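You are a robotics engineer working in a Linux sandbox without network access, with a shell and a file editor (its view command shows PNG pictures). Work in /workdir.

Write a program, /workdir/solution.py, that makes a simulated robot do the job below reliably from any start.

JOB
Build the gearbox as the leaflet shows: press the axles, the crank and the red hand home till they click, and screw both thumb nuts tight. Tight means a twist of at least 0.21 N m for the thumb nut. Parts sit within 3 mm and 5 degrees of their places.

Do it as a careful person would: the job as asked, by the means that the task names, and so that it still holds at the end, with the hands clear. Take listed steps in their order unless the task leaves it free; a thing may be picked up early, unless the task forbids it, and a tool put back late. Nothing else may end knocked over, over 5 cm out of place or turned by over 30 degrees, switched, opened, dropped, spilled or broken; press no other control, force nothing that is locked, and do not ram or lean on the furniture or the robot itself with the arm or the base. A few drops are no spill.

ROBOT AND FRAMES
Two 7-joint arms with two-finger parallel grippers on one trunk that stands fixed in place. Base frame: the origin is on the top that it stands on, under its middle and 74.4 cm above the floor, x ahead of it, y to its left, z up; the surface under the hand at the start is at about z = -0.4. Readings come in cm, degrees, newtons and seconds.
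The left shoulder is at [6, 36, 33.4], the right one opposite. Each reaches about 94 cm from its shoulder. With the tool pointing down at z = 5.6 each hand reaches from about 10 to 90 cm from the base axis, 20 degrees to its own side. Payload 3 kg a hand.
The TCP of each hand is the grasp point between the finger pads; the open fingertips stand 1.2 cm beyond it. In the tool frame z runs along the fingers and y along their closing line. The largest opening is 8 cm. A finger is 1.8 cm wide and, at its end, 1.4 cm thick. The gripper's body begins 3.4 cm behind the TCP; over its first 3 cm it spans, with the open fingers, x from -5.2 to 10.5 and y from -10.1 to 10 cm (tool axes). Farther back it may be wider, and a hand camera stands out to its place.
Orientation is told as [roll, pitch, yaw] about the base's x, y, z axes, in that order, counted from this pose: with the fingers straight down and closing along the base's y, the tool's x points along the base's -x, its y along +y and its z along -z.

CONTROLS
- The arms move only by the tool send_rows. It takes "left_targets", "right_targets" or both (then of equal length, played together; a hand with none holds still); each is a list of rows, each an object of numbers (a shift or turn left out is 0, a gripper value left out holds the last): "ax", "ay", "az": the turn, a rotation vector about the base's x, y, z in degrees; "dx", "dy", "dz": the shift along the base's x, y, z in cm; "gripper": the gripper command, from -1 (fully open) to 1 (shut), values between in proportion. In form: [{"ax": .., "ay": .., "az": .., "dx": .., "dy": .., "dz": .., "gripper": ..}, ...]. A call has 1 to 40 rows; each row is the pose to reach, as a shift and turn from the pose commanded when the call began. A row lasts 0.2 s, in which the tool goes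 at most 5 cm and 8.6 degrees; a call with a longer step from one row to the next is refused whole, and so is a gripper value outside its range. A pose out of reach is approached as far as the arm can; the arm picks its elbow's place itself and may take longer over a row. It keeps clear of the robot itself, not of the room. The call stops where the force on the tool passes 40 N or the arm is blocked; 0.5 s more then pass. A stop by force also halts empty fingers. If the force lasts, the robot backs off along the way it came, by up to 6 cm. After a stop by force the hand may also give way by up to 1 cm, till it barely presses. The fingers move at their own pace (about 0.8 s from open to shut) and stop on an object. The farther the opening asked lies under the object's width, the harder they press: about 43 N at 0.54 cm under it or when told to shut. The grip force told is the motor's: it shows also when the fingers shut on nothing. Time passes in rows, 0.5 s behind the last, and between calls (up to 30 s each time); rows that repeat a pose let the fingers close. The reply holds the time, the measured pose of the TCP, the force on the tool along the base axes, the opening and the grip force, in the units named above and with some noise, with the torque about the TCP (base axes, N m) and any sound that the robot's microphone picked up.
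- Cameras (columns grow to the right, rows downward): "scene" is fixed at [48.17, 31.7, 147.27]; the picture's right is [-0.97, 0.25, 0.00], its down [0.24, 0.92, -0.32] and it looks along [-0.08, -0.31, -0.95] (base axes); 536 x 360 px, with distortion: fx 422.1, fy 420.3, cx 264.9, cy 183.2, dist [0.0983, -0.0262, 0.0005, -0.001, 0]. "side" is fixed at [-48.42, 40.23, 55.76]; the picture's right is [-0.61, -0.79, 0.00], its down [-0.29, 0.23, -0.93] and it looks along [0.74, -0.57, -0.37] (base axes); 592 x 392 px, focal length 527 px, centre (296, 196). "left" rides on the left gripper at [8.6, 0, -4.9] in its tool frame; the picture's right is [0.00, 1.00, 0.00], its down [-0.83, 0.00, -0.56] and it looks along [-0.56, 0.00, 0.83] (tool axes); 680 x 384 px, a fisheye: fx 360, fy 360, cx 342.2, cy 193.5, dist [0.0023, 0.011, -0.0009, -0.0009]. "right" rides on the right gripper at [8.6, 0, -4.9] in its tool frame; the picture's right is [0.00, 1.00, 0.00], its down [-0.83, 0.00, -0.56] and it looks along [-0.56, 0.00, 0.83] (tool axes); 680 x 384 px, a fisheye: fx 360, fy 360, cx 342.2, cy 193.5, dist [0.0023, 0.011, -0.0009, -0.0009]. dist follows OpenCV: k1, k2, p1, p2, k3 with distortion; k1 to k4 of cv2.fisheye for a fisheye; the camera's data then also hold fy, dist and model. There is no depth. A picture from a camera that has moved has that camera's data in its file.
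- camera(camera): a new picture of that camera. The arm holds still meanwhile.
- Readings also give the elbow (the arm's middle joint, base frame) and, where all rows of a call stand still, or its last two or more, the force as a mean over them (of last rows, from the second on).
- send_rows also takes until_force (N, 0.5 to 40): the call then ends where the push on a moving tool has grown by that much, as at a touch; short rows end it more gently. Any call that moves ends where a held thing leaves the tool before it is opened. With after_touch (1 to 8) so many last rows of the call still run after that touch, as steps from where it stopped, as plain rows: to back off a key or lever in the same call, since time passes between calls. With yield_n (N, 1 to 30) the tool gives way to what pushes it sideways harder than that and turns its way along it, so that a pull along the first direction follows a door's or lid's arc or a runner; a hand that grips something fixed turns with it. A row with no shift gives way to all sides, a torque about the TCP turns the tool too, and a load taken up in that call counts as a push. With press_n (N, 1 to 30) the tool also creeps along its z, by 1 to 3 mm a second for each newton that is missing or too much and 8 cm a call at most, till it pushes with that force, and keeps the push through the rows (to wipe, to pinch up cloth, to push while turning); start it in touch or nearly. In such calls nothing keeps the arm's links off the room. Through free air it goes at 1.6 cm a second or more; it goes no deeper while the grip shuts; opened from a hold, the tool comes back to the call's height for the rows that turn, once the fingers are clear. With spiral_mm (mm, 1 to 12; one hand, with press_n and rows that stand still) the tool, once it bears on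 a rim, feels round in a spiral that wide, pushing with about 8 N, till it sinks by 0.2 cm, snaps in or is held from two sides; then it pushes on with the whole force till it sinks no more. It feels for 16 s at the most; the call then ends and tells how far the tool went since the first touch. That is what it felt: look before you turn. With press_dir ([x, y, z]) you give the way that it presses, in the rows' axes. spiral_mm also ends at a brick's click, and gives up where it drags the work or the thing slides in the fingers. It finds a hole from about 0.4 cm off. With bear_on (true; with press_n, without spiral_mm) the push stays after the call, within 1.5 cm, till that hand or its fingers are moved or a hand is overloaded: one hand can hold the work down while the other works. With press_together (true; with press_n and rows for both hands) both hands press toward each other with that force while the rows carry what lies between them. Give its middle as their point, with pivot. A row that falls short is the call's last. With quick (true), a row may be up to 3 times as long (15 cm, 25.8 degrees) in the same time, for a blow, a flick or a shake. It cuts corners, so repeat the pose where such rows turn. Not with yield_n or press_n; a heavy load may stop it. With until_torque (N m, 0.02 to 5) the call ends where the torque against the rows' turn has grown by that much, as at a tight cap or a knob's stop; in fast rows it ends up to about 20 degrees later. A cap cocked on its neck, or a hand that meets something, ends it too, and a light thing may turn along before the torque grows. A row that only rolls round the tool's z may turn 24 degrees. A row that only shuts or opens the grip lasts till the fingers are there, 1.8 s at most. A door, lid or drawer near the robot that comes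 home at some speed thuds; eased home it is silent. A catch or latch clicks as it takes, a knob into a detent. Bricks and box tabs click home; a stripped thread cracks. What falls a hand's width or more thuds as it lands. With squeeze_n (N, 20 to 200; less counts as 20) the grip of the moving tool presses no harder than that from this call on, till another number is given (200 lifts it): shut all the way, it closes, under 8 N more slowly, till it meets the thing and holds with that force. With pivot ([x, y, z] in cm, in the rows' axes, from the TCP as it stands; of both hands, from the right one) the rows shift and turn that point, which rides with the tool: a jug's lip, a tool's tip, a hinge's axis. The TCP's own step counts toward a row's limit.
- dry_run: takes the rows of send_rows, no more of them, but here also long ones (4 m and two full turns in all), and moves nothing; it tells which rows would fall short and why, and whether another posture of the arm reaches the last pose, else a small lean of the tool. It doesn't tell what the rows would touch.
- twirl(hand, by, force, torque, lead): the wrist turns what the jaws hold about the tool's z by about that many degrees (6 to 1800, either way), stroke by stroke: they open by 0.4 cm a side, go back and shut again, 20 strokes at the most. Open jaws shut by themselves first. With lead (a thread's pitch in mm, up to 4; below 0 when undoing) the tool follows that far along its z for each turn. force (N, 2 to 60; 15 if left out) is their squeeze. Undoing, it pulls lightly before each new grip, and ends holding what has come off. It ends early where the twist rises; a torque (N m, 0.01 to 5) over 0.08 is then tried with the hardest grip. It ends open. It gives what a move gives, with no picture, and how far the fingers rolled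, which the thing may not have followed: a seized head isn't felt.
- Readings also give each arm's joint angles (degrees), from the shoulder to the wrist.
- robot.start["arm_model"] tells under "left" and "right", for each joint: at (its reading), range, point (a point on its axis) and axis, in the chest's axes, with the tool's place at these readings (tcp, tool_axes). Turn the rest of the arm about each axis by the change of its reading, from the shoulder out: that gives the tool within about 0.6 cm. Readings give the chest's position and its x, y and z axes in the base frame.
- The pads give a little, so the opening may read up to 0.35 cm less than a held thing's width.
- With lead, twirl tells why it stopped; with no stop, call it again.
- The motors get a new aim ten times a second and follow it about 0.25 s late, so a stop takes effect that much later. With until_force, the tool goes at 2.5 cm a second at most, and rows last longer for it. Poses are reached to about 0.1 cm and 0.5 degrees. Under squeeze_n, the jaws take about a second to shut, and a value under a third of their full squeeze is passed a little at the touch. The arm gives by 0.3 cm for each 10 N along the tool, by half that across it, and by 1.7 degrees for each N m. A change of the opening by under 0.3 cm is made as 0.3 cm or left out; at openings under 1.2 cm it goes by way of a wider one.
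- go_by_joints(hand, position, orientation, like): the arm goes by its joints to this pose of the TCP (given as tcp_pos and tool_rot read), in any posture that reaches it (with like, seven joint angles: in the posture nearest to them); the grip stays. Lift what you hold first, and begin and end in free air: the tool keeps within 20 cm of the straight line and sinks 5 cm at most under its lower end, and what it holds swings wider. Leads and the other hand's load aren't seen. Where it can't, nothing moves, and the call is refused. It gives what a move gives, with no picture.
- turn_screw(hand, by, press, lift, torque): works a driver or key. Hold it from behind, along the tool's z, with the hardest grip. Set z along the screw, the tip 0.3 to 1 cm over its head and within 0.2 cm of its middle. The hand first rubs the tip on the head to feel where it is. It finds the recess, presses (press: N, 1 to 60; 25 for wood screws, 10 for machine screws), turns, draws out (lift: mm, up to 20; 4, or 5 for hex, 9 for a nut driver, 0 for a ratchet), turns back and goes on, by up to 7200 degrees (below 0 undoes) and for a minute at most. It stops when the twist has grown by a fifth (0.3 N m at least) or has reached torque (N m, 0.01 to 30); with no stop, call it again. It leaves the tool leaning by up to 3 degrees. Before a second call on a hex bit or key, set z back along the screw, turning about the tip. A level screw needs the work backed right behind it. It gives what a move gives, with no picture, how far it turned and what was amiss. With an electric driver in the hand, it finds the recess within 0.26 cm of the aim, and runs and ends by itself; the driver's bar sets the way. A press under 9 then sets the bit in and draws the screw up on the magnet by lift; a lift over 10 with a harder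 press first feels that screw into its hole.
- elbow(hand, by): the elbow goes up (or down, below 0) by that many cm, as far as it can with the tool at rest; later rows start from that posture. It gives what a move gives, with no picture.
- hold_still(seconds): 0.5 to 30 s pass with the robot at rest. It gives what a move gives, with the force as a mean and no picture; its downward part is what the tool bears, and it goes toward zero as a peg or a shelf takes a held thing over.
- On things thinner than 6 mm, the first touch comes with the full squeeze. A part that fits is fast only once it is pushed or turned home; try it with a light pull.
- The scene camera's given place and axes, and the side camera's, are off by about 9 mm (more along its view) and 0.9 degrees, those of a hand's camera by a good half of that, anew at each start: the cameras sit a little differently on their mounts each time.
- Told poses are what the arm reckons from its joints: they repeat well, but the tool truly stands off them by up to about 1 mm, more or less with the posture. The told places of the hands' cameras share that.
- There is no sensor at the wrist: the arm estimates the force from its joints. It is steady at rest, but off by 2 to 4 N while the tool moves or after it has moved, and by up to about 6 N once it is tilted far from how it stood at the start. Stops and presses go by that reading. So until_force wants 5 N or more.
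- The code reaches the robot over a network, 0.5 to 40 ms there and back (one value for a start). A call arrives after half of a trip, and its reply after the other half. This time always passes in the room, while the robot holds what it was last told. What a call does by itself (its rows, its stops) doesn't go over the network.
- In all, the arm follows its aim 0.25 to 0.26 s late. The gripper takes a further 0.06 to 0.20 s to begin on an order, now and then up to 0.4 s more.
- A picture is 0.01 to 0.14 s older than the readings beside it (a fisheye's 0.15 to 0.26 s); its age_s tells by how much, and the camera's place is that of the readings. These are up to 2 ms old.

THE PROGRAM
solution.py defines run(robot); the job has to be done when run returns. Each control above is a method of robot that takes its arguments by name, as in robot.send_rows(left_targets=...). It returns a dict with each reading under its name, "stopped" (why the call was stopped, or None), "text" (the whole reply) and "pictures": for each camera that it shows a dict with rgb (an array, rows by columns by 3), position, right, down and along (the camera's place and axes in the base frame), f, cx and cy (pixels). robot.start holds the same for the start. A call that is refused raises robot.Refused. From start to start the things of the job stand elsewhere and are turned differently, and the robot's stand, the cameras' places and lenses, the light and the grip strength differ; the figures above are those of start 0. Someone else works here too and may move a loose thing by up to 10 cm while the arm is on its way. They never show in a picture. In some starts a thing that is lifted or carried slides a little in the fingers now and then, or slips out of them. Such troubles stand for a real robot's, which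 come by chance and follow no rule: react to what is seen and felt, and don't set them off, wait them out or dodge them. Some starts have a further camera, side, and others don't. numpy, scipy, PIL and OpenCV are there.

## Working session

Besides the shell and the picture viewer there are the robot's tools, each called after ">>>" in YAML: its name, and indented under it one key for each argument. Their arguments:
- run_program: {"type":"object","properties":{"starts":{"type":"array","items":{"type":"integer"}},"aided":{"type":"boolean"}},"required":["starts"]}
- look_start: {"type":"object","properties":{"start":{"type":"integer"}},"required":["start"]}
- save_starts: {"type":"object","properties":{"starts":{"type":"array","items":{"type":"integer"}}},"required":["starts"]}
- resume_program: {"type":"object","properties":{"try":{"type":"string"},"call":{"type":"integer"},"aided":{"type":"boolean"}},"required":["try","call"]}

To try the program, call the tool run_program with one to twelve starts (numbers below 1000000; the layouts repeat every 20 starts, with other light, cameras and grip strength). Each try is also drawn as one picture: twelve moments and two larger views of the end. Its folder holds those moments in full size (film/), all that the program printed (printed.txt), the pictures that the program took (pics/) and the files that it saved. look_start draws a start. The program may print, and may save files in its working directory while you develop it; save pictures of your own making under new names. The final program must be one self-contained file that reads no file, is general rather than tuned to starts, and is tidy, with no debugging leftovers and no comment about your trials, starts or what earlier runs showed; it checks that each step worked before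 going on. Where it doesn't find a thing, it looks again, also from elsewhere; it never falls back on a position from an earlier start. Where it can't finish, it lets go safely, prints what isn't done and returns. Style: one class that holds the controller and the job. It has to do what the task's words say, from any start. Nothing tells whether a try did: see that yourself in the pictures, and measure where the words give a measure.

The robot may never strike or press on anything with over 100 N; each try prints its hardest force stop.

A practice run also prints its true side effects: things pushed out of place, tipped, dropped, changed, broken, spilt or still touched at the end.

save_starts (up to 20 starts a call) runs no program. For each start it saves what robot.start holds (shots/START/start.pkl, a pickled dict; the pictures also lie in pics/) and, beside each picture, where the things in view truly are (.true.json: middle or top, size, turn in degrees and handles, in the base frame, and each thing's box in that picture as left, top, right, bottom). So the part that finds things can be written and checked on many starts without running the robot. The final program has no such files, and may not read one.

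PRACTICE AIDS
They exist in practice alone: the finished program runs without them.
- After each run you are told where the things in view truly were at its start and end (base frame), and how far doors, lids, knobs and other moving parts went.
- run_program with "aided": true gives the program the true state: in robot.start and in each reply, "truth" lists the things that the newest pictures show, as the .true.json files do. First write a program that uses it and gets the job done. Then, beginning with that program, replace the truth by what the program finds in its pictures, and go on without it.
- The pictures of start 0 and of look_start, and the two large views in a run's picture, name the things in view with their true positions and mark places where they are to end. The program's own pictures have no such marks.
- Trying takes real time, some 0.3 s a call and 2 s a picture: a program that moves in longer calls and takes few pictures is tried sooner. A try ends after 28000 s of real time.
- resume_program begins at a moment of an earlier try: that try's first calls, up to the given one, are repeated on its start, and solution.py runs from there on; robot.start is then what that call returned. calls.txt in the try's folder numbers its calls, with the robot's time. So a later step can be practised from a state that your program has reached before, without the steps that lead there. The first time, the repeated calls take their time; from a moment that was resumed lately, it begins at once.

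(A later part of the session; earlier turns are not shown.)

```bash
cd /workdir && cat mk.sh && cat dev/tail.py dev/fresh.py && wc -l src/*.py && ls runs | tail -12 && diff -r /tmp/src_060 src | head -300
```

```text
#!/bin/sh
cd /workdir; cat src/*.py > solution.py; [ "$1" = final ] || cat dev/tail.py >> solution.py; python3 -c "exec(open('/workdir/solution.py').read())"


# ---- development tail
import time, pickle, traceback
np.set_printoptions(suppress=True, linewidth=200, precision=2)
TN={'gearbox base':'base','short brass collar':'short collar','medium brass collar':'medium collar','tall brass collar':'tall collar','input pinion':'pinion','output gear':'green gear','pillar sleeve':'sleeve','wooden bridge':'bridge','scale ring':'ring','steel axle':'axle','thumb nut':'nut','indicator hand':'red hand','crank':'crank'}
class Dev(GearboxBuilder):
    fuse=None; todrop=0; drop=0; n=0; cur=None; skip=(); early=True
    def __init__(self,robot):
        self.log=[]; self.t0=time.time(); self.keys=set(robot.start)-{'heard'}; self.states={}
        if 'arm_model' not in robot.start: robot.start['arm_model']=pickle.load(open('/workdir/runs/%s/log.pkl'%open('/workdir/dev/resume.txt').read().split()[0],'rb'))[0]['arm_model']
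        if 'time' not in robot.start: robot.start.update(robot.hold_still(seconds=.5))
        super().__init__(robot)
    def call(self,control,**a):
        if self.load and self.fuse is not None:
            self.fuse-=1
            if self.fuse<0 or control=='hold_still':
                self.fuse=None; h=self.load.hand; print('  DROP',self.cur.name,self.tool(h)[:3,3].round())
                for v in (1-min(self.opening(h)+1.2,8)/4,1): self.robot.send_rows(**{h+'_targets':[{'gripper':v}]}); self.n+=1
        self.n+=1; old=self.state
        h=a.get('hand') or ('left' if 'left_targets' in a else 'right')
        try: super().call(control,**a)
        except self.robot.Refused as e:
            self.n-=1; print(f'    #{self.n} REFUSED',control,e); raise
        finally:
          r=self.state
          if control!='hold_still' and r is not old or r.get('heard'):
            o={k:v for k,v in a.items() if not k.endswith('targets') and k not in('hand','position','orientation','like')}
            x={k:v for k,v in r.items() if k not in self.keys and 'mean' not in k and k!='truth' and 'allow' not in k and 'so far' not in k and 'stopped' not in k}
            print(f'    #{self.n}',h[0],control[:4],o or '',np.array(r[h+'_tcp_pos']),np.array(r[h+'_tool_rot']),'F',np.array(r[h+'_ft_force']),'Tz',r[h+'_wrist_torque'][2],'op',r[h+'_opening'],r[h+'_finger_force'],(r['stopped'] or '').split(';')[0].split(': ')[-1][:70],x or '')
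    def free_turn(self,*a):
        self.n+=1; k=super().free_turn(*a); print('  free turn',k*8); return k
    def look(self,hand):
        self.call('hold_still',seconds=0.7); r=self.robot.camera(camera=hand); self.n+=1; p=r['pictures'][hand]
        self.log.append(dict(n=self.n,hand=hand,tool=self.tool(hand),opening=self.opening(hand),truth=r.get('truth'),seating=dict(self.seating),table=self.table,cur=self.cur and self.cur.name,
            by=traceback.extract_stack()[-2].name+'<'+traceback.extract_stack()[-4].name,held=self.load and self.load.held,
            parts=[(q.name,q.pose.copy(),q.seat) for q in self.parts],joints={h:self.joints(h) for h in self.HANDS},pic={k:v for k,v in p.items() if k!='rgb'}))
        T=[t for t in r.get('truth') or [] if self.cur and (TN.get(t['name'])==self.cur.name or t['name']=='double gear' and self.cur.name==('white gear' if t['size'][2]>4 else 'blue gear') or t['name'] not in TN and t['name']!='double gear' and self.cur.name.split()[-1] in t['name'])]
        T=sorted(T,key=lambda t:self.apart(t['centre'],self.tool(hand)[:3,3]))[:1]
        print(f'    #{self.n} look',*[(t['centre'],t.get('yaw'),t.get('tilt'),t.get('foot_top_z')) for t in T])
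        return self.view(hand,p,self.tool(hand),self.opening(hand))
    def survey(self):
        if self.state['time']>1:
            run,n,*m=open('/workdir/dev/resume.txt').read().split()
            st=pickle.loads(pickle.load(open(f'/workdir/runs/{run}/states.pkl','rb'))[int(n)]); k=st.pop('index'); vars(self).update(st); self.n=int((m or [n])[0]); self.skip=set(range(k)); self.early=False
            for p in self.parts: p.kind=self.kinds[p.name]
            exec(open('/workdir/dev/patch.py').read(),dict(globals(),self=self)); return
        super().survey()
        exec(open('/workdir/dev/fresh.py').read(),dict(globals(),self=self))
        print('table',round(self.table,3))
        for p in self.parts: print('part',p.name,p.pose[:3,3],round(p.belief,2))
    def persist(self,action,step):
        k=[s is step for s in self.steps].index(True)
        if k in self.skip or action==self.make_room and not self.early: return
        if action==self.attempt:
            self.todrop=self.drop and self.rng.random()<self.drop
            self.states[self.n]=pickle.dumps(dict({k:getattr(self,k) for k in 'parts base seating table wood margin free walls tints backward'.split()},index=k))
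            print('STEP',k,'#',self.n,step.name,step.x,'t',self.state['time'],'real',round(time.time()-self.t0),'base',self.base.pose[:3,3],round(self.heading(self.base.pose[:3,0]),2),flush=True)
        super().persist(action,step)
    def pick(self,p):
        self.cur=p.part; was=p.part.pose[:3,3].copy(); print('  pick',p.part.name,p.hand,was,'tilt',p.tilt,'w',round(p.width,1),'cost',round(p.cost,2),p.joints.round())
        if self.todrop: self.todrop=0; self.fuse=int(self.rng.integers(1,6))
        super().pick(p); print('  picked: op',self.load.width,'held',self.load.held[:3,3])
    def drags(self,part):
        for s in super().drags(part):
            print('  drag',part.name,s.hand,s.shift,Rotation.from_matrix((s.way[0]@self.DOWN)[:3,:3]).as_euler('yxz',degrees=True).round(),s.way[2][:3,3],s.joints.round()); self.cur=part; yield s
    def put_down(self,s):
        p=self.load.part; super().put_down(s); print('  put down',p.name,p.pose[:3,3],round(p.pose[2,2],2))
    def feel(self,x,top,*a,**k):
        r=super().feel(x,top,*a,**k); print('  feel',x,round(top,2),'->',round(r,3)); return r
    def agreement(self,v,s,p):
        r=super().agreement(v,s,p); by=traceback.extract_stack()[-2].name
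        if by in('pick','settle','thread'): print('  agree',by,r and round(r,2))
        return r
    def sight_base(self,hand):
        was=self.base.pose.copy(); super().sight_base(hand); d=self.difference(self.base.pose,was)[[0,1,5]]
        if np.abs(d[:2]).max()>.15: print('  base moved',d)
    def support(self,*a):
        r=super().support(*a); print('  support' if r<.55 else '    #%d support'%self.n,round(r,2)); return r
    def locate(self,part,*a):
        was=part.pose[:3,3].copy(); super().locate(part,*a); print('  located',part.name,was,'->',part.pose[:3,3],'up',round(part.pose[2,2],2),'belief',round(part.belief,2))
def run(robot):
    g=Dev(robot)
    try: g.build()
    except Exception: print(traceback.format_exc())
    pickle.dump(({k:v for k,v in robot.start.items() if k!='pictures'},g.log),open('log.pkl','wb'))
    pickle.dump(g.states,open('states.pkl','wb'))
    print('END t',g.state['time'],'real',round(time.time()-g.t0)); print(' '*3000)
self.states[self.n]=pickle.dumps(dict({k:getattr(self,k) for k in 'parts base seating table wood margin free walls tints backward'.split()},index=0)); self.skip=set(range(6,20))
    67 src/10_head.py
    40 src/15_things.py
    39 src/16_init.py
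    55 src/18_kinds.py
    84 src/20_see.py
   116 src/22_fit.py
   226 src/24_find.py
   459 src/30_kin.py
   212 src/40_survey.py
   249 src/50_plan.py
   347 src/60_handle.py
  1894 total
060_start130
060_start131
060_start132
060_start140
060_start141
060_start142
060_start143
060_start144
061_start131
061_start51
062_start131
062_start171
diff -r /tmp/src_060/40_survey.py src/40_survey.py
154a155,156
>         if views and part.name in ("base", "holder"):
>             poses.append(self.refit(views, kind, before, (90, 90, 60, 60, 40, 24, 14, 9, 6, 4)))
diff -r /tmp/src_060/50_plan.py src/50_plan.py
86,92c86,95
<     def touches(self, crest, blocks, batch=2000):
<         """Yields random offsets from the middle of a crest, each with a tool pose that sets one open finger there."""
<         for _ in range(100):
<             offsets = self.random.choice(crest - crest.mean(0), batch) * self.random.uniform(0, 0.7, (batch, 1))
<             angles = self.random.uniform((-45, -25, 0), (66, 25, 360), (batch, 3))
<             corners = np.c_[np.sign(angles[:, :2]) * (-0.8, -5.2), np.full(batch, 1.2)]
<             tools = np.tile(np.eye(4), (batch, 1, 1))
---
>     def touches(self, crest, blocks, count=1500):
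>         """Offsets from the middle of a crest, and tool poses that set one open finger there.
> 
>         The tool's angles start at random, and wander on until it has room enough.
>         """
>         offsets = self.random.choice(crest - crest.mean(0), count) * np.minimum(self.random.random((count, 1)), 0.7)
> 
>         def tools_at(angles):
>             corners = np.c_[np.sign(angles[:, :2]) * (-0.8, -5.2), np.full(count, 1.2)]
>             tools = np.tile(np.eye(4), (count, 1, 1))
95,97c98,108
<             balls = self.tool_balls(tools, 8)
<             free = (self.drum_gap(*balls) > 0) & (self.room_gap(*balls, blocks) > 0.2)
<             yield from zip(offsets[free], tools[free])
---
>             return tools
> 
>         best, most = self.random.uniform((-45, -25, 0), (66, 25, 360), (count, 3)), np.full(count, -np.inf)
>         for stride in np.geomspace(12, 0.4, 140):
>             trial = self.random.normal(best, (stride, stride, 2 * stride)).clip((-45, -25, -np.inf), (66, 25, np.inf))
>             centres, radii = self.tool_balls(tools_at(trial), 8)
>             room = (np.minimum(self.room_gap(centres, radii, blocks), 1)
>                     + 3 * np.minimum(self.drum_gap(centres + (0, 0, 0.5), radii) - 0.05, 0))
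>             best[room > most], most = trial[room > most], np.maximum(room, most)
>         kept = np.argsort(-most)[:min((most > 0.2).sum(), 400)]
>         return offsets[kept], tools_at(best)[kept]
106c117,118
<             if min(gaps[1:]) > min(gaps[0] - 0.1, 0.3) and gaps[-1] > 0.3 and sum(cost < 3 for cost, _ in ways) < 16:
---
>             clear = min(gaps[1:]) > min(gaps[0] - 0.1, 0.3) and gaps[-1] > 0.3
>             if clear and self.wood[self.cells(outline + shifts[-1])].all() and sum(cost < 3 for cost, _ in ways) < 16:
114c126
<         A drag is the worse the more it tends to tip the part.
---
>         A drag is the worse the more it tends to tip the part, and the closer the tool passes by other things.
117,118c129,131
<         touches = list(islice(self.touches(corners[corners[:, 2] > corners[:, 2].max() - 0.2], blocks), 400))
<         for cost, shifts in self.ways_out(part, blocks) if touches else ():
---
>         offsets, tools = self.touches(corners[corners[:, 2] > corners[:, 2].max() - 0.2], blocks)
>         centres, radii = self.tool_balls(tools, 8)
>         for cost, shifts in self.ways_out(part, blocks) if len(tools) else ():
120,123c133,137
<             options = [SimpleNamespace(
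<                 way=self.way_to(tool, 0.5, 1.5) + [self.shifted(tool, by) for by in shifts[1::2]], shift=shifts[-1],
<                 opening=8, cost=cost + tool[2, 2] + 8 * np.linalg.norm(offset + lever) / part.kind.length)
<                 for offset, tool in touches if len(found) < 12]
---
>             tipping = 2 * np.linalg.norm(offsets + lever, axis=1) / part.kind.length
>             room = np.min([self.room_gap(centres + by, radii, blocks) for by in shifts[::2]], 0)
>             costs = 2 * cost + tools[:, 2, 2] + 12 * tipping ** 4 + 10 * np.maximum(1 - room, 0)
>             ways = [self.way_to(tool, 0.5, 1.5) + [self.shifted(tool, by) for by in shifts[1::2]] for tool in tools]
>             options = [SimpleNamespace(way=way, shift=shifts[-1], opening=8, cost=its) for way, its in zip(ways, costs)]
124a139,140
>             if len(found) == 12:
>                 break
```

```bash
cd /workdir && ./mk.sh && cat src/50_plan.py && grep -n "islice" src/*.py
```

```text
    # ================================================================== choosing how to take a part
    def way_to(self, tool, lift=3.0, back=4.0):
        """The way by which the tool comes down to a pose, and leaves it."""
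        above = self.raised(tool, lift)
        return [self.shifted(above, -back * tool[:3, 2]), above, tool]

    def holds(self, part):
        """Ways to close the fingers on a part: its pose once held, the pads' place and heading, its width there."""
        def hold(at, yaw, width, cost=0.0, swivel=0):
            place = self.apply(pose, at)
            return SimpleNamespace(pose=self.pose(place, swivel) @ self.shifted(pose, -place), place=place,
                                   yaw=yaw + swivel, width=width, span=width + abs(swivel) / 19,
                                   cost=cost + abs(swivel) / 25)

        kind = part.kind
        for pose in (part.pose, part.pose @ self.pose((0, 0, kind.height), roll=180))[:kind.ends]:
            facing = self.heading(pose[:3, 2])
            if kind.ends == 2 and pose[2, 2] < -0.5:
                continue
            if abs(pose[2, 2]) > 0.995 or part.name == "bridge":
                for shift, skew in product(kind.shifts, kind.skews):
                    yield hold((shift, 0, kind.grip), self.heading(pose[:3, 0]) + skew, kind.width, abs(shift) / 6)
            elif part.name == "crank" or pose[2, 2] < -0.5:
                line = self.toward(facing + 90) @ pose[:3, :3]
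                across = kind.corners @ line
                yield hold(line * (across.min() + across.max()) / 2 + (0, 0, 1.45), facing, np.ptp(across))
            else:
                for swivel in (0, 25, -25, 50, -50) if kind.top > 3 else (0,):
                    yield hold((0, 0, kind.grip + 0.3), facing, kind.width, 0, swivel)
                    if part.name == "axle":
                        yield hold((0, 0, 4.2), facing, kind.width, 0.7, swivel)
            ends = [(0, kind.top)] + [(3.33, kind.height)] * (part.name == "crank")
            for (x, length), swivel in product(ends, (0, 30, -30)) if abs(pose[2, 2]) < 0.2 else ():
                yield hold((x, 0, length / 2), facing + 90, length, length / 8, swivel)

    def hang(self, tool):
        """How far the fingers' corners and the gripper's body reach down from the middle of the pads."""
        return (0.85 * abs(tool[2, 2]) + 0.9 * abs(tool[2, 0]),
                (self.PALM[:, 3] - (self.PALM[:, :3] - (0, 0, self.PAD)) @ tool[2, :3]).max())

    def grasps(self, part, tilt, play=0.0):
        """The holds of a part as options for the tool, which leans about the fingers' closing line.

        A tool that leans far may also stay back a little and hold the part with the tips of its pads.
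        """
        heights = self.apply(part.pose, part.kind.corners)[:, 2]
        floor = max(heights.min(), self.table)
        lift = max([3 + 1.5 * bool(self.holders_of(part.pose))]
                   + [self.table + step.entry + 1 - floor for step in self.steps if self.on_pin(part.pose, step)])
        for hold, turn, back in product(self.holds(part), (0, 180), (0, 0.4, 0.7) if tilt > 45 else (0,)):
            tool = self.pose(hold.place + back * self.toward(hold.yaw + turn), hold.yaw + turn, tilt) @ self.DOWN
            corner, body = self.hang(tool)
            tool[2, 3] = max(tool[2, 3] + (corner - 0.85 - back) * (hold.pose[2, 2] > 0.995),
                             floor + 0.05 + corner, self.table + 0.1 + body)
            if tool[2, 3] - corner + back < heights.max() - 0.45 and hold.span < 7.6:
                tool = self.shifted(tool, -self.PAD * tool[:3, 2])
                held = np.linalg.inv(tool) @ hold.pose
                yield SimpleNamespace(part=part, pose=hold.pose, held=held, width=hold.width, tilt=tilt,
                                      way=self.way_to(tool, lift), opening=min(hold.span + play, 8),
                                      sags=np.linalg.norm(held[:3, 3]) > 8,
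                                      cost=hold.cost + (tilt / 36) ** 2 + 2 * back)

    def pickups(self, hand, part, tilt, blocks):
        """The stations at which a hand can take a part; of a round one that stands, only the best."""
        alike = part.kind.turns == 1 and abs(part.pose[2, 2]) > 0.995
        for play in (1.8, 0.7):
            found = list(islice(self.stations(hand, self.grasps(part, tilt, play), blocks), 1 if alike else None))
            if found:
                break
        return found

    def all_pickups(self, part, blocks):
        return (pickup for tilt, hand in product(self.TILTS, self.HANDS)
                for pickup in self.pickups(hand, part, tilt, blocks))

    def effort(self, part, blocks):
        """The cost of an easy way to take a part, or else of the best one; infinite if there is none."""
        least = np.inf
        for pickup in self.all_pickups(part, blocks):
            least = least if pickup.sags else min(least, pickup.cost)
            if least < 2:
                break
        return least

    def touches(self, crest, blocks, count=1500):
        """Offsets from the middle of a crest, and tool poses that set one open finger there.

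        The tool's angles start at random, and wander on until it has room enough.
        """
        offsets = self.random.choice(crest - crest.mean(0), count) * np.minimum(self.random.random((count, 1)), 0.7)

        def tools_at(angles):
            corners = np.c_[np.sign(angles[:, :2]) * (-0.8, -5.2), np.full(count, 1.2)]
            tools = np.tile(np.eye(4), (count, 1, 1))
            tools[:, :3, :3] = Rotation.from_euler("yxz", angles, degrees=True).as_matrix() @ self.DOWN[:3, :3]
            tools[:, :3, 3] = crest.mean(0) + offsets - np.einsum("nij,nj->ni", tools[:, :3, :3], corners)
            return tools

        best, most = self.random.uniform((-45, -25, 0), (66, 25, 360), (count, 3)), np.full(count, -np.inf)
        for stride in np.geomspace(12, 0.4, 140):
            trial = self.random.normal(best, (stride, stride, 2 * stride)).clip((-45, -25, -np.inf), (66, 25, np.inf))
            centres, radii = self.tool_balls(tools_at(trial), 8)
            room = (np.minimum(self.room_gap(centres, radii, blocks), 1)
                    + 3 * np.minimum(self.drum_gap(centres + (0, 0, 0.5), radii) - 0.05, 0))
            best[room > most], most = trial[room > most], np.maximum(room, most)
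        kept = np.argsort(-most)[:min((most > 0.2).sum(), 400)]
        return offsets[kept], tools_at(best)[kept]

    def ways_out(self, part, blocks):
        """The straight ways along the table that bring a part into reach, as costs and shifts, the best first."""
        outline, ways = self.apply(part.pose, self.balls(part.kind)[:, :3]), []
        around = blocks[blocks[:, -1] > outline[:, 2].min()]
        for far, turn in product((3, 5, 7, 11, 15, 19), range(0, 360, 15)):
            shifts = np.arange(far + 1)[:, None] * self.toward(self.heading(part.pose[:3, 0]) + turn)
            gaps = [self.block_gaps(outline + shift, around).min() for shift in shifts]
            clear = min(gaps[1:]) > min(gaps[0] - 0.1, 0.3) and gaps[-1] > 0.3
            if clear and self.wood[self.cells(outline + shifts[-1])].all() and sum(cost < 3 for cost, _ in ways) < 16:
                moved = self.part(part.name, self.shifted(part.pose, shifts[-1]), 1)
                ways.append((self.effort(moved, blocks) + far / 15, shifts))
        return sorted((way for way in ways if way[0] < np.inf), key=lambda way: way[0])

    def drags(self, part):
        """The stations at which a fingertip on the top of a part can draw it into reach, the best first.

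        A drag is the worse the more it tends to tip the part, and the closer the tool passes by other things.
        """
        corners, blocks, found = self.apply(part.pose, part.kind.corners), self.blocks(part), []
        offsets, tools = self.touches(corners[corners[:, 2] > corners[:, 2].max() - 0.2], blocks)
        centres, radii = self.tool_balls(tools, 8)
        for cost, shifts in self.ways_out(part, blocks) if len(tools) else ():
            lever = self.FRICTION * np.ptp(corners[:, 2]) * shifts[1]
            tipping = 2 * np.linalg.norm(offsets + lever, axis=1) / part.kind.length
            room = np.min([self.room_gap(centres + by, radii, blocks) for by in shifts[::2]], 0)
            costs = 2 * cost + tools[:, 2, 2] + 12 * tipping ** 4 + 10 * np.maximum(1 - room, 0)
            ways = [self.way_to(tool, 0.5, 1.5) + [self.shifted(tool, by) for by in shifts[1::2]] for tool in tools]
            options = [SimpleNamespace(way=way, shift=shifts[-1], opening=8, cost=its) for way, its in zip(ways, costs)]
            found += islice(self.both_stations(options, blocks), 1)
            if len(found) == 12:
                break
        return sorted(found, key=lambda station: station.cost)

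    def seat(self, step, turn=0.0):
        return self.pose((step.x, 0, step.home), turn)

    def on_pin(self, pose, step):
        """Whether a part in some pose is, at any depth, on the pin or in the hole of a step."""
        pose = np.linalg.inv(self.base.pose) @ pose
        return pose[2, 2] > 0.95 and self.apart(pose[:3, 3], (step.x, 0)) < 1.15 and pose[2, 3] < step.entry - 0.1

    def approach(self, step, held, turn):
        """Tool poses for a step: over its hole or pin, at its mouth, and as far down as the hand may follow."""
        home = self.base.pose @ self.seat(step, turn) @ np.linalg.inv(held)
        mouth = self.raised(home, step.entry - step.home)
        return [self.raised(mouth, 3), mouth, self.raised(home, max(self.table + step.entry - 2.9 - home[2, 3], 0))]

    def deliveries(self, hand, step, held, blocks):
        """Yields the stations at which a hand that holds a part so can do a step, the best first."""
        kind = self.kinds[step.name]
        turns = {1: range(0, 360, 15), 2: (0, 180)}.get(kind.turns, (0,)) if self.rightable(held) else ()
        options = [SimpleNamespace(way=self.approach(step, held, turn), opening=kind.width + 1, turn=turn,
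                                   cost=max(0.6 + held[2, 2], 0)) for turn in turns]
        return self.stations(hand, options, blocks)

    @staticmethod
    def rightable(held):
        """Whether leaning the tool brings a part that is held so upright."""
        return held[2, 2] < -0.05 and abs(held[1, 2]) < 0.2

    def free_spots(self, part, hands, blocks):
        """Yields bare places of the table, some way apart; first the roomy ones near the part and in easy reach."""
        spots = np.array(list(product(range(4, 70, 2), range(-84, 85, 2), [self.table])))
        room = np.min([self.block_gaps(spots, blocks), self.margin[self.cells(spots)] - 6, np.hypot(*spots.T[:2]) - 16,
                       cv2.distanceTransform(self.wood, cv2.DIST_L2, 5)[self.cells(spots)]], 0) - part.kind.width / 2
        strain = np.max([np.abs(np.hypot(*(spots - self.shoulder[hand]).T[:2]) - 52) for hand in hands], 0)
        distance = np.linalg.norm(spots - part.pose[:3, 3], axis=1)
        cost = distance - 8 * np.minimum(room, 6) + 5 * np.maximum(strain - 16, 0)
        cost[(room < 2) | (strain > 28)] = np.inf
        while cost.min() < np.inf:
            spot = spots[cost.argmin()]
            cost[np.linalg.norm(spots - spot, axis=1) < 5] = np.inf
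            yield spot

    def setdowns(self, pickup, held, taker):
        """Yields stations at which a held part can be put down for a hand to take it anew: upright, or else lying."""
        part, kind = pickup.part, pickup.part.kind
        blocks, outline = self.blocks(part, True), self.balls(kind)[:, :3]
        pitches = {np.degrees(np.arctan2(held[0, 2], -held[2, 2])).clip(-41, 66), pickup.tilt, -24, -35, 50, 56}
        ups = {pitch: (self.pose(pitch=pitch) @ self.DOWN @ held)[2, :3] for pitch in pitches}
        leans = {pitch: np.degrees(np.arccos(up[2].clip(-1, 1))) for pitch, up in ups.items()
                 if np.ptp(kind.corners @ up) < self.TALLEST}
        standing = {pitch: lean / 40 for pitch, lean in leans.items() if lean < kind.sway}
        lying = {pitch: 3 + (lean - 90) ** 2 / 800 for pitch, lean in leans.items()
                 if abs(lean - 90) < 36 and (pitch == pickup.tilt or abs(held[1, 2]) < 0.2)}
        for costs, hand, tilt in ((standing, taker.hand, taker.tilt),
                                  (lying, taker.hand, -20), (lying, pickup.hand, -20)):
            for spot in islice(self.free_spots(part, (pickup.hand, hand), blocks), 40 * bool(costs)):
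                options = []
                for pitch, turn in product(costs, range(0, 360, 30)):
                    tool = self.pose(yaw=self.heading(pickup.way[-1][:3, 1]) + turn, pitch=pitch) @ self.DOWN
                    foot = self.apply(tool @ held, kind.corners)[:, 2].min()
                    tool[:3, 3] = (*(spot - (tool @ held)[:3, 3])[:2], self.table + 0.1 - foot)
                    under = self.apply(tool @ held, outline) * (1, 1, 0)
                    if self.block_gaps(under, blocks).min() > 2 and self.wood[self.cells(under)].all():
                        options.append(SimpleNamespace(way=self.way_to(tool), opening=min(pickup.width + 1.2, 8),
                                                       cost=costs[pitch]))
                for station in islice(self.stations(pickup.hand, options, blocks), 1 + 3 * (kind.turns > 1)):
                    station.pose = station.way[-1] @ held
                    if costs is standing:
                        station.pose = self.pose((*station.pose[:2, 3], self.table), self.heading(station.pose[:3, 0]))
                    onward = self.pickups(hand, self.part(part.name, station.pose, 1), tilt, blocks)
                    if any(self.rightable(each.held) for each in onward):
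                        yield station

    def takers(self, step, blocks):
        """For each hand that can do a step with a part taken upright, the easiest lean of its tool."""
        model = self.part(step.name, self.pose((0, 0, self.table)), 1)
        for hand in self.HANDS:
            best = SimpleNamespace(cost=np.inf)
            for tilt in self.TILTS:
                for grasp in islice(self.grasps(model, tilt), 1 if model.kind.turns == 1 else None):
                    delivery = grasp.cost < best.cost and next(self.deliveries(hand, step, grasp.held, blocks), None)
                    if delivery and grasp.cost + 1.5 * delivery.cost < best.cost:
                        best = SimpleNamespace(hand=hand, tilt=tilt, cost=grasp.cost + 1.5 * delivery.cost)
            if best.cost < np.inf:
                yield best

    def plan(self, step, parts):
        """The best pickup of one of some parts for a step, and the taker for whom to put it down first, if any."""
        least, best, pickups = np.inf, (None, None), []
        for part in parts:
            blocks = self.blocks(part)
            for tilt, hand in product(self.TILTS + (-10, -24) * bool(part.pose[2, 2] < 0.95), self.HANDS):
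                for pickup in self.pickups(hand, part, tilt, blocks) if (tilt / 36) ** 2 + 0.2 < least else ():
                    pickups.append(pickup)
                    for delivery in islice(self.deliveries(hand, step, pickup.held, blocks), 1):
                        askew = pickup.pose[2, 2] < 0.995 or pickup.pose[2, 3] > self.table + 3.5 or pickup.sags
                        cost = pickup.cost + 1.5 * delivery.cost + 4 * (askew and part.kind.sway > 0)
                        if cost < least and pickup.width == part.kind.width:
                            least, best = cost, (pickup, None)
        takers = list(self.takers(step, self.blocks(parts[0]))) if least > 1.5 else []
        for pickup, taker in sorted(product(pickups, takers), key=lambda pair: (
                not self.rightable(pair[0].held), pair[0].cost + pair[1].cost)):
            cost = 1.2 + pickup.cost + taker.cost
            if cost + 0.3 + 3 * (not self.rightable(pickup.held)) < least:
                for setdown in islice(self.setdowns(pickup, pickup.held, taker), 1):
                    if cost + setdown.cost < least:
                        least, best = cost + setdown.cost, (pickup, taker)
        return best
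src/10_head.py:10:from itertools import islice, product
src/30_kin.py:358:        for station in islice(stations, 4):
src/50_plan.py:68:            found = list(islice(self.stations(hand, self.grasps(part, tilt, play), blocks), 1 if alike else None))
src/50_plan.py:138:            found += islice(self.both_stations(options, blocks), 1)
src/50_plan.py:197:            for spot in islice(self.free_spots(part, (pickup.hand, hand), blocks), 40 * bool(costs)):
src/50_plan.py:207:                for station in islice(self.stations(pickup.hand, options, blocks), 1 + 3 * (kind.turns > 1)):
src/50_plan.py:221:                for grasp in islice(self.grasps(model, tilt), 1 if model.kind.turns == 1 else None):
src/50_plan.py:236:                    for delivery in islice(self.deliveries(hand, step, pickup.held, blocks), 1):
src/50_plan.py:246:                for setdown in islice(self.setdowns(pickup, pickup.held, taker), 1):
```

>>> run_program:
  starts: [131,51,1071,1091]
  aided: true

```text
start 131: the program ran to its end; ended at 747 s after 356 calls; force stops 0; side effects: none; picture: runs/063_start131/film.png
truly, at the start (base frame, cm): gearbox base middle [25.1, 24.3, 5.3], turned -130.0 degrees; short brass collar middle [13.3, 28.0, 0.4], turned -107.0 degrees; short brass collar middle [8.2, 18.9, 0.4], turned -35.0 degrees; medium brass collar middle [-10.7, -11.3, 1.0], turned -155.0 degrees; tall brass collar middle [6.3, 14.0, 1.5], turned -20.0 degrees; input pinion middle [45.1, 62.5, 3.4], turned -134.0 degrees; double gear middle [11.8, 1.9, 2.1], turned -37.0 degrees; double gear middle [23.9, 47.8, 1.5], turned -88.0 degrees; output gear middle [9.5, -12.1, 2.6], turned 30.0 degrees; pillar sleeve middle [44.8, 52.6, 2.6], turned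 -64.0 degrees; pillar sleeve middle [-0.3, -14.6, 2.6], turned -143.0 degrees; wooden bridge middle [39.8, 15.0, 0.4], turned -116.0 degrees; scale ring middle [38.2, -15.3, 0.4], turned -145.0 degrees; steel axle middle [51.6, 45.9, 4.3], turned 127.0 degrees; steel axle middle [48.5, 43.5, 4.3], turned 127.0 degrees; steel axle middle [45.3, 41.1, 4.3], turned 127.0 degrees
truly, at the end (base frame, cm): gearbox base middle [25.1, 24.3, 5.3], turned -130.0 degrees; short brass collar middle [26.9, 26.4, 2.4], turned -117.0 degrees; short brass collar middle [30.4, 30.6, 2.4], turned 80.0 degrees; medium brass collar middle [-10.7, -11.3, 1.0], turned -155.0 degrees; tall brass collar middle [24.0, 4.0, 1.5], turned 9.0 degrees; input pinion middle [45.1, 62.5, 3.4], turned -134.0 degrees; double gear middle [11.8, 1.9, 2.1], turned -37.0 degrees; double gear middle [23.9, 47.8, 1.5], turned -88.0 degrees; output gear middle [9.5, -12.1, 2.6], turned 30.0 degrees; pillar sleeve middle [44.8, 52.6, 2.6], turned -64.0 degrees; pillar sleeve middle [-0.3, -14.6, 2.6], turned -143.0 degrees; wooden bridge middle [39.8, 15.0, 0.4], turned -116.0 degrees; scale ring middle [38.2, -15.3, 0.4], turned -145.0 degrees; steel axle middle [26.9, 26.4, 4.5], turned 83.0 degrees; steel axle middle [19.8, 18.1, 4.5], turned 81.0 degrees; steel axle middle [23.4, 22.2, 4.5], turned 65.0 degrees

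start 51: the program ran to its end; ended at 1088 s after 526 calls; force stops 0; side effects: none; picture: runs/063_start51/film.png
truly, at the start (base frame, cm): gearbox base middle [25.1, 24.3, 5.3], turned -130.0 degrees; short brass collar middle [13.3, 28.0, 0.4], turned -107.0 degrees; short brass collar middle [8.2, 18.9, 0.4], turned -35.0 degrees; tall brass collar middle [6.3, 14.0, 1.5], turned -20.0 degrees; input pinion middle [45.1, 62.5, 3.3], turned -134.0 degrees; double gear middle [11.8, 1.9, 2.0], turned -37.0 degrees; double gear middle [23.9, 47.8, 1.5], turned -88.0 degrees; output gear middle [9.5, -12.1, 2.5], turned 30.0 degrees; pillar sleeve middle [44.8, 52.6, 2.6], turned -64.0 degrees; pillar sleeve middle [-0.3, -14.6, 2.6], turned -143.0 degrees; wooden bridge middle [39.8, 15.0, 0.4], turned -116.0 degrees; scale ring middle [38.2, -15.3, 0.3], turned -145.0 degrees; steel axle middle [51.7, 45.9, 4.2], turned 127.0 degrees; steel axle middle [48.5, 43.5, 4.2], turned 127.0 degrees; steel axle middle [45.3, 41.1, 4.2], turned 127.0 degrees; steel axle middle [42.1, 38.7, 4.2], turned 127.0 degrees
truly, at the end (base frame, cm): gearbox base middle [25.1, 24.3, 5.3], turned -130.0 degrees; short brass collar middle [30.3, 30.6, 2.4], turned -129.0 degrees; short brass collar middle [26.8, 26.4, 2.4], turned 98.0 degrees; medium brass collar middle [-10.7, -11.2, 0.9], turned -155.0 degrees; tall brass collar middle [-1.4, 9.9, 1.5], turned -28.0 degrees; input pinion middle [45.1, 62.5, 3.3], turned -134.0 degrees; double gear middle [11.8, 1.9, 2.0], turned -37.0 degrees; double gear middle [23.9, 47.8, 1.5], turned -88.0 degrees; output gear middle [9.5, -12.1, 2.5], turned 30.0 degrees; pillar sleeve middle [44.8,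 52.6, 2.6], turned -64.0 degrees; pillar sleeve middle [-0.3, -14.6, 2.6], turned -143.0 degrees; wooden bridge middle [39.8, 15.0, 0.4], turned -116.0 degrees; scale ring middle [38.2, -15.3, 0.3], turned -145.0 degrees; steel axle middle [26.8, 26.4, 4.4], turned 80.0 degrees; steel axle middle [23.3, 22.2, 4.4], turned 80.0 degrees; steel axle middle [19.8, 18.1, 4.4], turned 80.0 degrees

start 1071: the program ran to its end; ended at 997 s after 452 calls; force stops 0; side effects: none; picture: runs/063_start1071/film.png
truly, at the start (base frame, cm): gearbox base middle [25.1, 24.3, 5.1], turned -130.0 degrees; short brass collar middle [13.3, 28.0, 0.2], turned -107.0 degrees; short brass collar middle [8.2, 18.9, 0.2], turned -35.0 degrees; medium brass collar middle [-10.7, -11.3, 0.8], turned -155.0 degrees; tall brass collar middle [6.3, 14.0, 1.3], turned -20.0 degrees; input pinion middle [45.1, 62.5, 3.2], turned -134.0 degrees; double gear middle [11.8, 1.9, 1.9], turned -37.0 degrees; double gear middle [23.9, 47.8, 1.3], turned -88.0 degrees; output gear middle [9.5, -12.1, 2.4], turned 30.0 degrees; pillar sleeve middle [44.8, 52.6, 2.4], turned -64.0 degrees; pillar sleeve middle [-0.3, -14.6, 2.4], turned -143.0 degrees; wooden bridge middle [39.8, 15.0, 0.2], turned -116.0 degrees; scale ring middle [38.2, -15.3, 0.2], turned -145.0 degrees; steel axle middle [51.6, 45.9, 4.1], turned 127.0 degrees; steel axle middle [48.5, 43.5, 4.1], turned 127.0 degrees; steel axle middle [45.3, 41.1, 4.1], turned 127.0 degrees
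truly, at the end (base frame, cm): gearbox base middle [25.1, 24.3, 5.1], turned -130.0 degrees; short brass collar middle [30.3, 30.5, 2.2], turned -105.0 degrees; short brass collar middle [26.8, 26.4, 2.2], turned -20.0 degrees; medium brass collar middle [-10.7, -11.3, 0.8], turned -155.0 degrees; tall brass collar middle [1.7, 20.0, 1.3], turned -25.0 degrees; input pinion middle [45.1, 62.5, 3.2], turned -134.0 degrees; double gear middle [11.8, 1.9, 1.9], turned -37.0 degrees; double gear middle [23.9, 47.8, 1.3], turned -88.0 degrees; output gear middle [9.5, -12.1, 2.4], turned 30.0 degrees; pillar sleeve middle [44.8, 52.6, 2.4], turned -64.0 degrees; pillar sleeve middle [-0.3, -14.6, 2.4], turned -143.0 degrees; wooden bridge middle [39.8, 15.0, 0.2], turned -116.0 degrees; scale ring middle [38.2, -15.3, 0.2], turned -145.0 degrees; steel axle middle [26.8, 26.4, 4.3], turned 67.0 degrees; steel axle middle [23.3, 22.3, 4.3], turned 80.0 degrees; steel axle middle [19.9, 18.0, 4.3], turned 96.0 degrees

start 1091: the program ran to its end; ended at 740 s after 343 calls; force stops 0; side effects: none; picture: runs/063_start1091/film.png
truly, at the start (base frame, cm): gearbox base middle [25.7, 17.3, 4.9], turned -130.0 degrees; short brass collar middle [13.8, 21.0, 0.0], turned -107.0 degrees; short brass collar middle [8.8, 11.9, 0.0], turned -35.0 degrees; medium brass collar middle [-10.2, -18.3, 0.5], turned -155.0 degrees; tall brass collar middle [6.9, 6.9, 1.1], turned -20.0 degrees; input pinion middle [45.6, 55.4, 2.9], turned -134.0 degrees; double gear middle [12.3, -5.2, 1.6], turned -37.0 degrees; double gear middle [24.5, 40.7, 1.1], turned -88.0 degrees; output gear middle [10.1, -19.1, 2.1], turned 30.0 degrees; pillar sleeve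 middle [45.4, 45.5, 2.2], turned -64.0 degrees; pillar sleeve middle [0.2, -21.6, 2.2], turned -143.0 degrees; wooden bridge middle [40.3, 8.0, 0.0], turned -116.0 degrees; scale ring middle [38.8, -22.3, -0.1], turned -145.0 degrees; steel axle middle [52.2, 38.8, 3.8], turned 127.0 degrees; steel axle middle [49.0, 36.4, 3.8], turned 127.0 degrees; steel axle middle [45.8, 34.0, 3.8], turned 127.0 degrees
truly, at the end (base frame, cm): gearbox base middle [25.7, 17.3, 4.9], turned -130.0 degrees; short brass collar middle [27.5, 19.4, 2.0], turned -129.0 degrees; short brass collar middle [30.9, 23.5, 2.0], turned 53.0 degrees; medium brass collar middle [-10.2, -18.3, 0.5], turned -155.0 degrees; tall brass collar middle [28.0, 1.9, 1.1], turned -141.0 degrees; input pinion middle [45.6, 55.4, 2.9], turned -134.0 degrees; double gear middle [12.3, -5.2, 1.6], turned -37.0 degrees; double gear middle [24.5, 40.7, 1.1], turned -88.0 degrees; output gear middle [10.1, -19.1, 2.1], turned 30.0 degrees; pillar sleeve middle [45.4, 45.5, 2.2], turned -64.0 degrees; pillar sleeve middle [0.2, -21.6, 2.2], turned -143.0 degrees; wooden bridge middle [40.3, 8.0, 0.0], turned -116.0 degrees; scale ring middle [38.8, -22.3, -0.1], turned -145.0 degrees; steel axle middle [20.4, 11.0, 4.0], turned 96.0 degrees; steel axle middle [23.9, 15.2, 4.0], turned 142.0 degrees; steel axle middle [27.5, 19.4, 4.0], turned 142.0 degrees
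```

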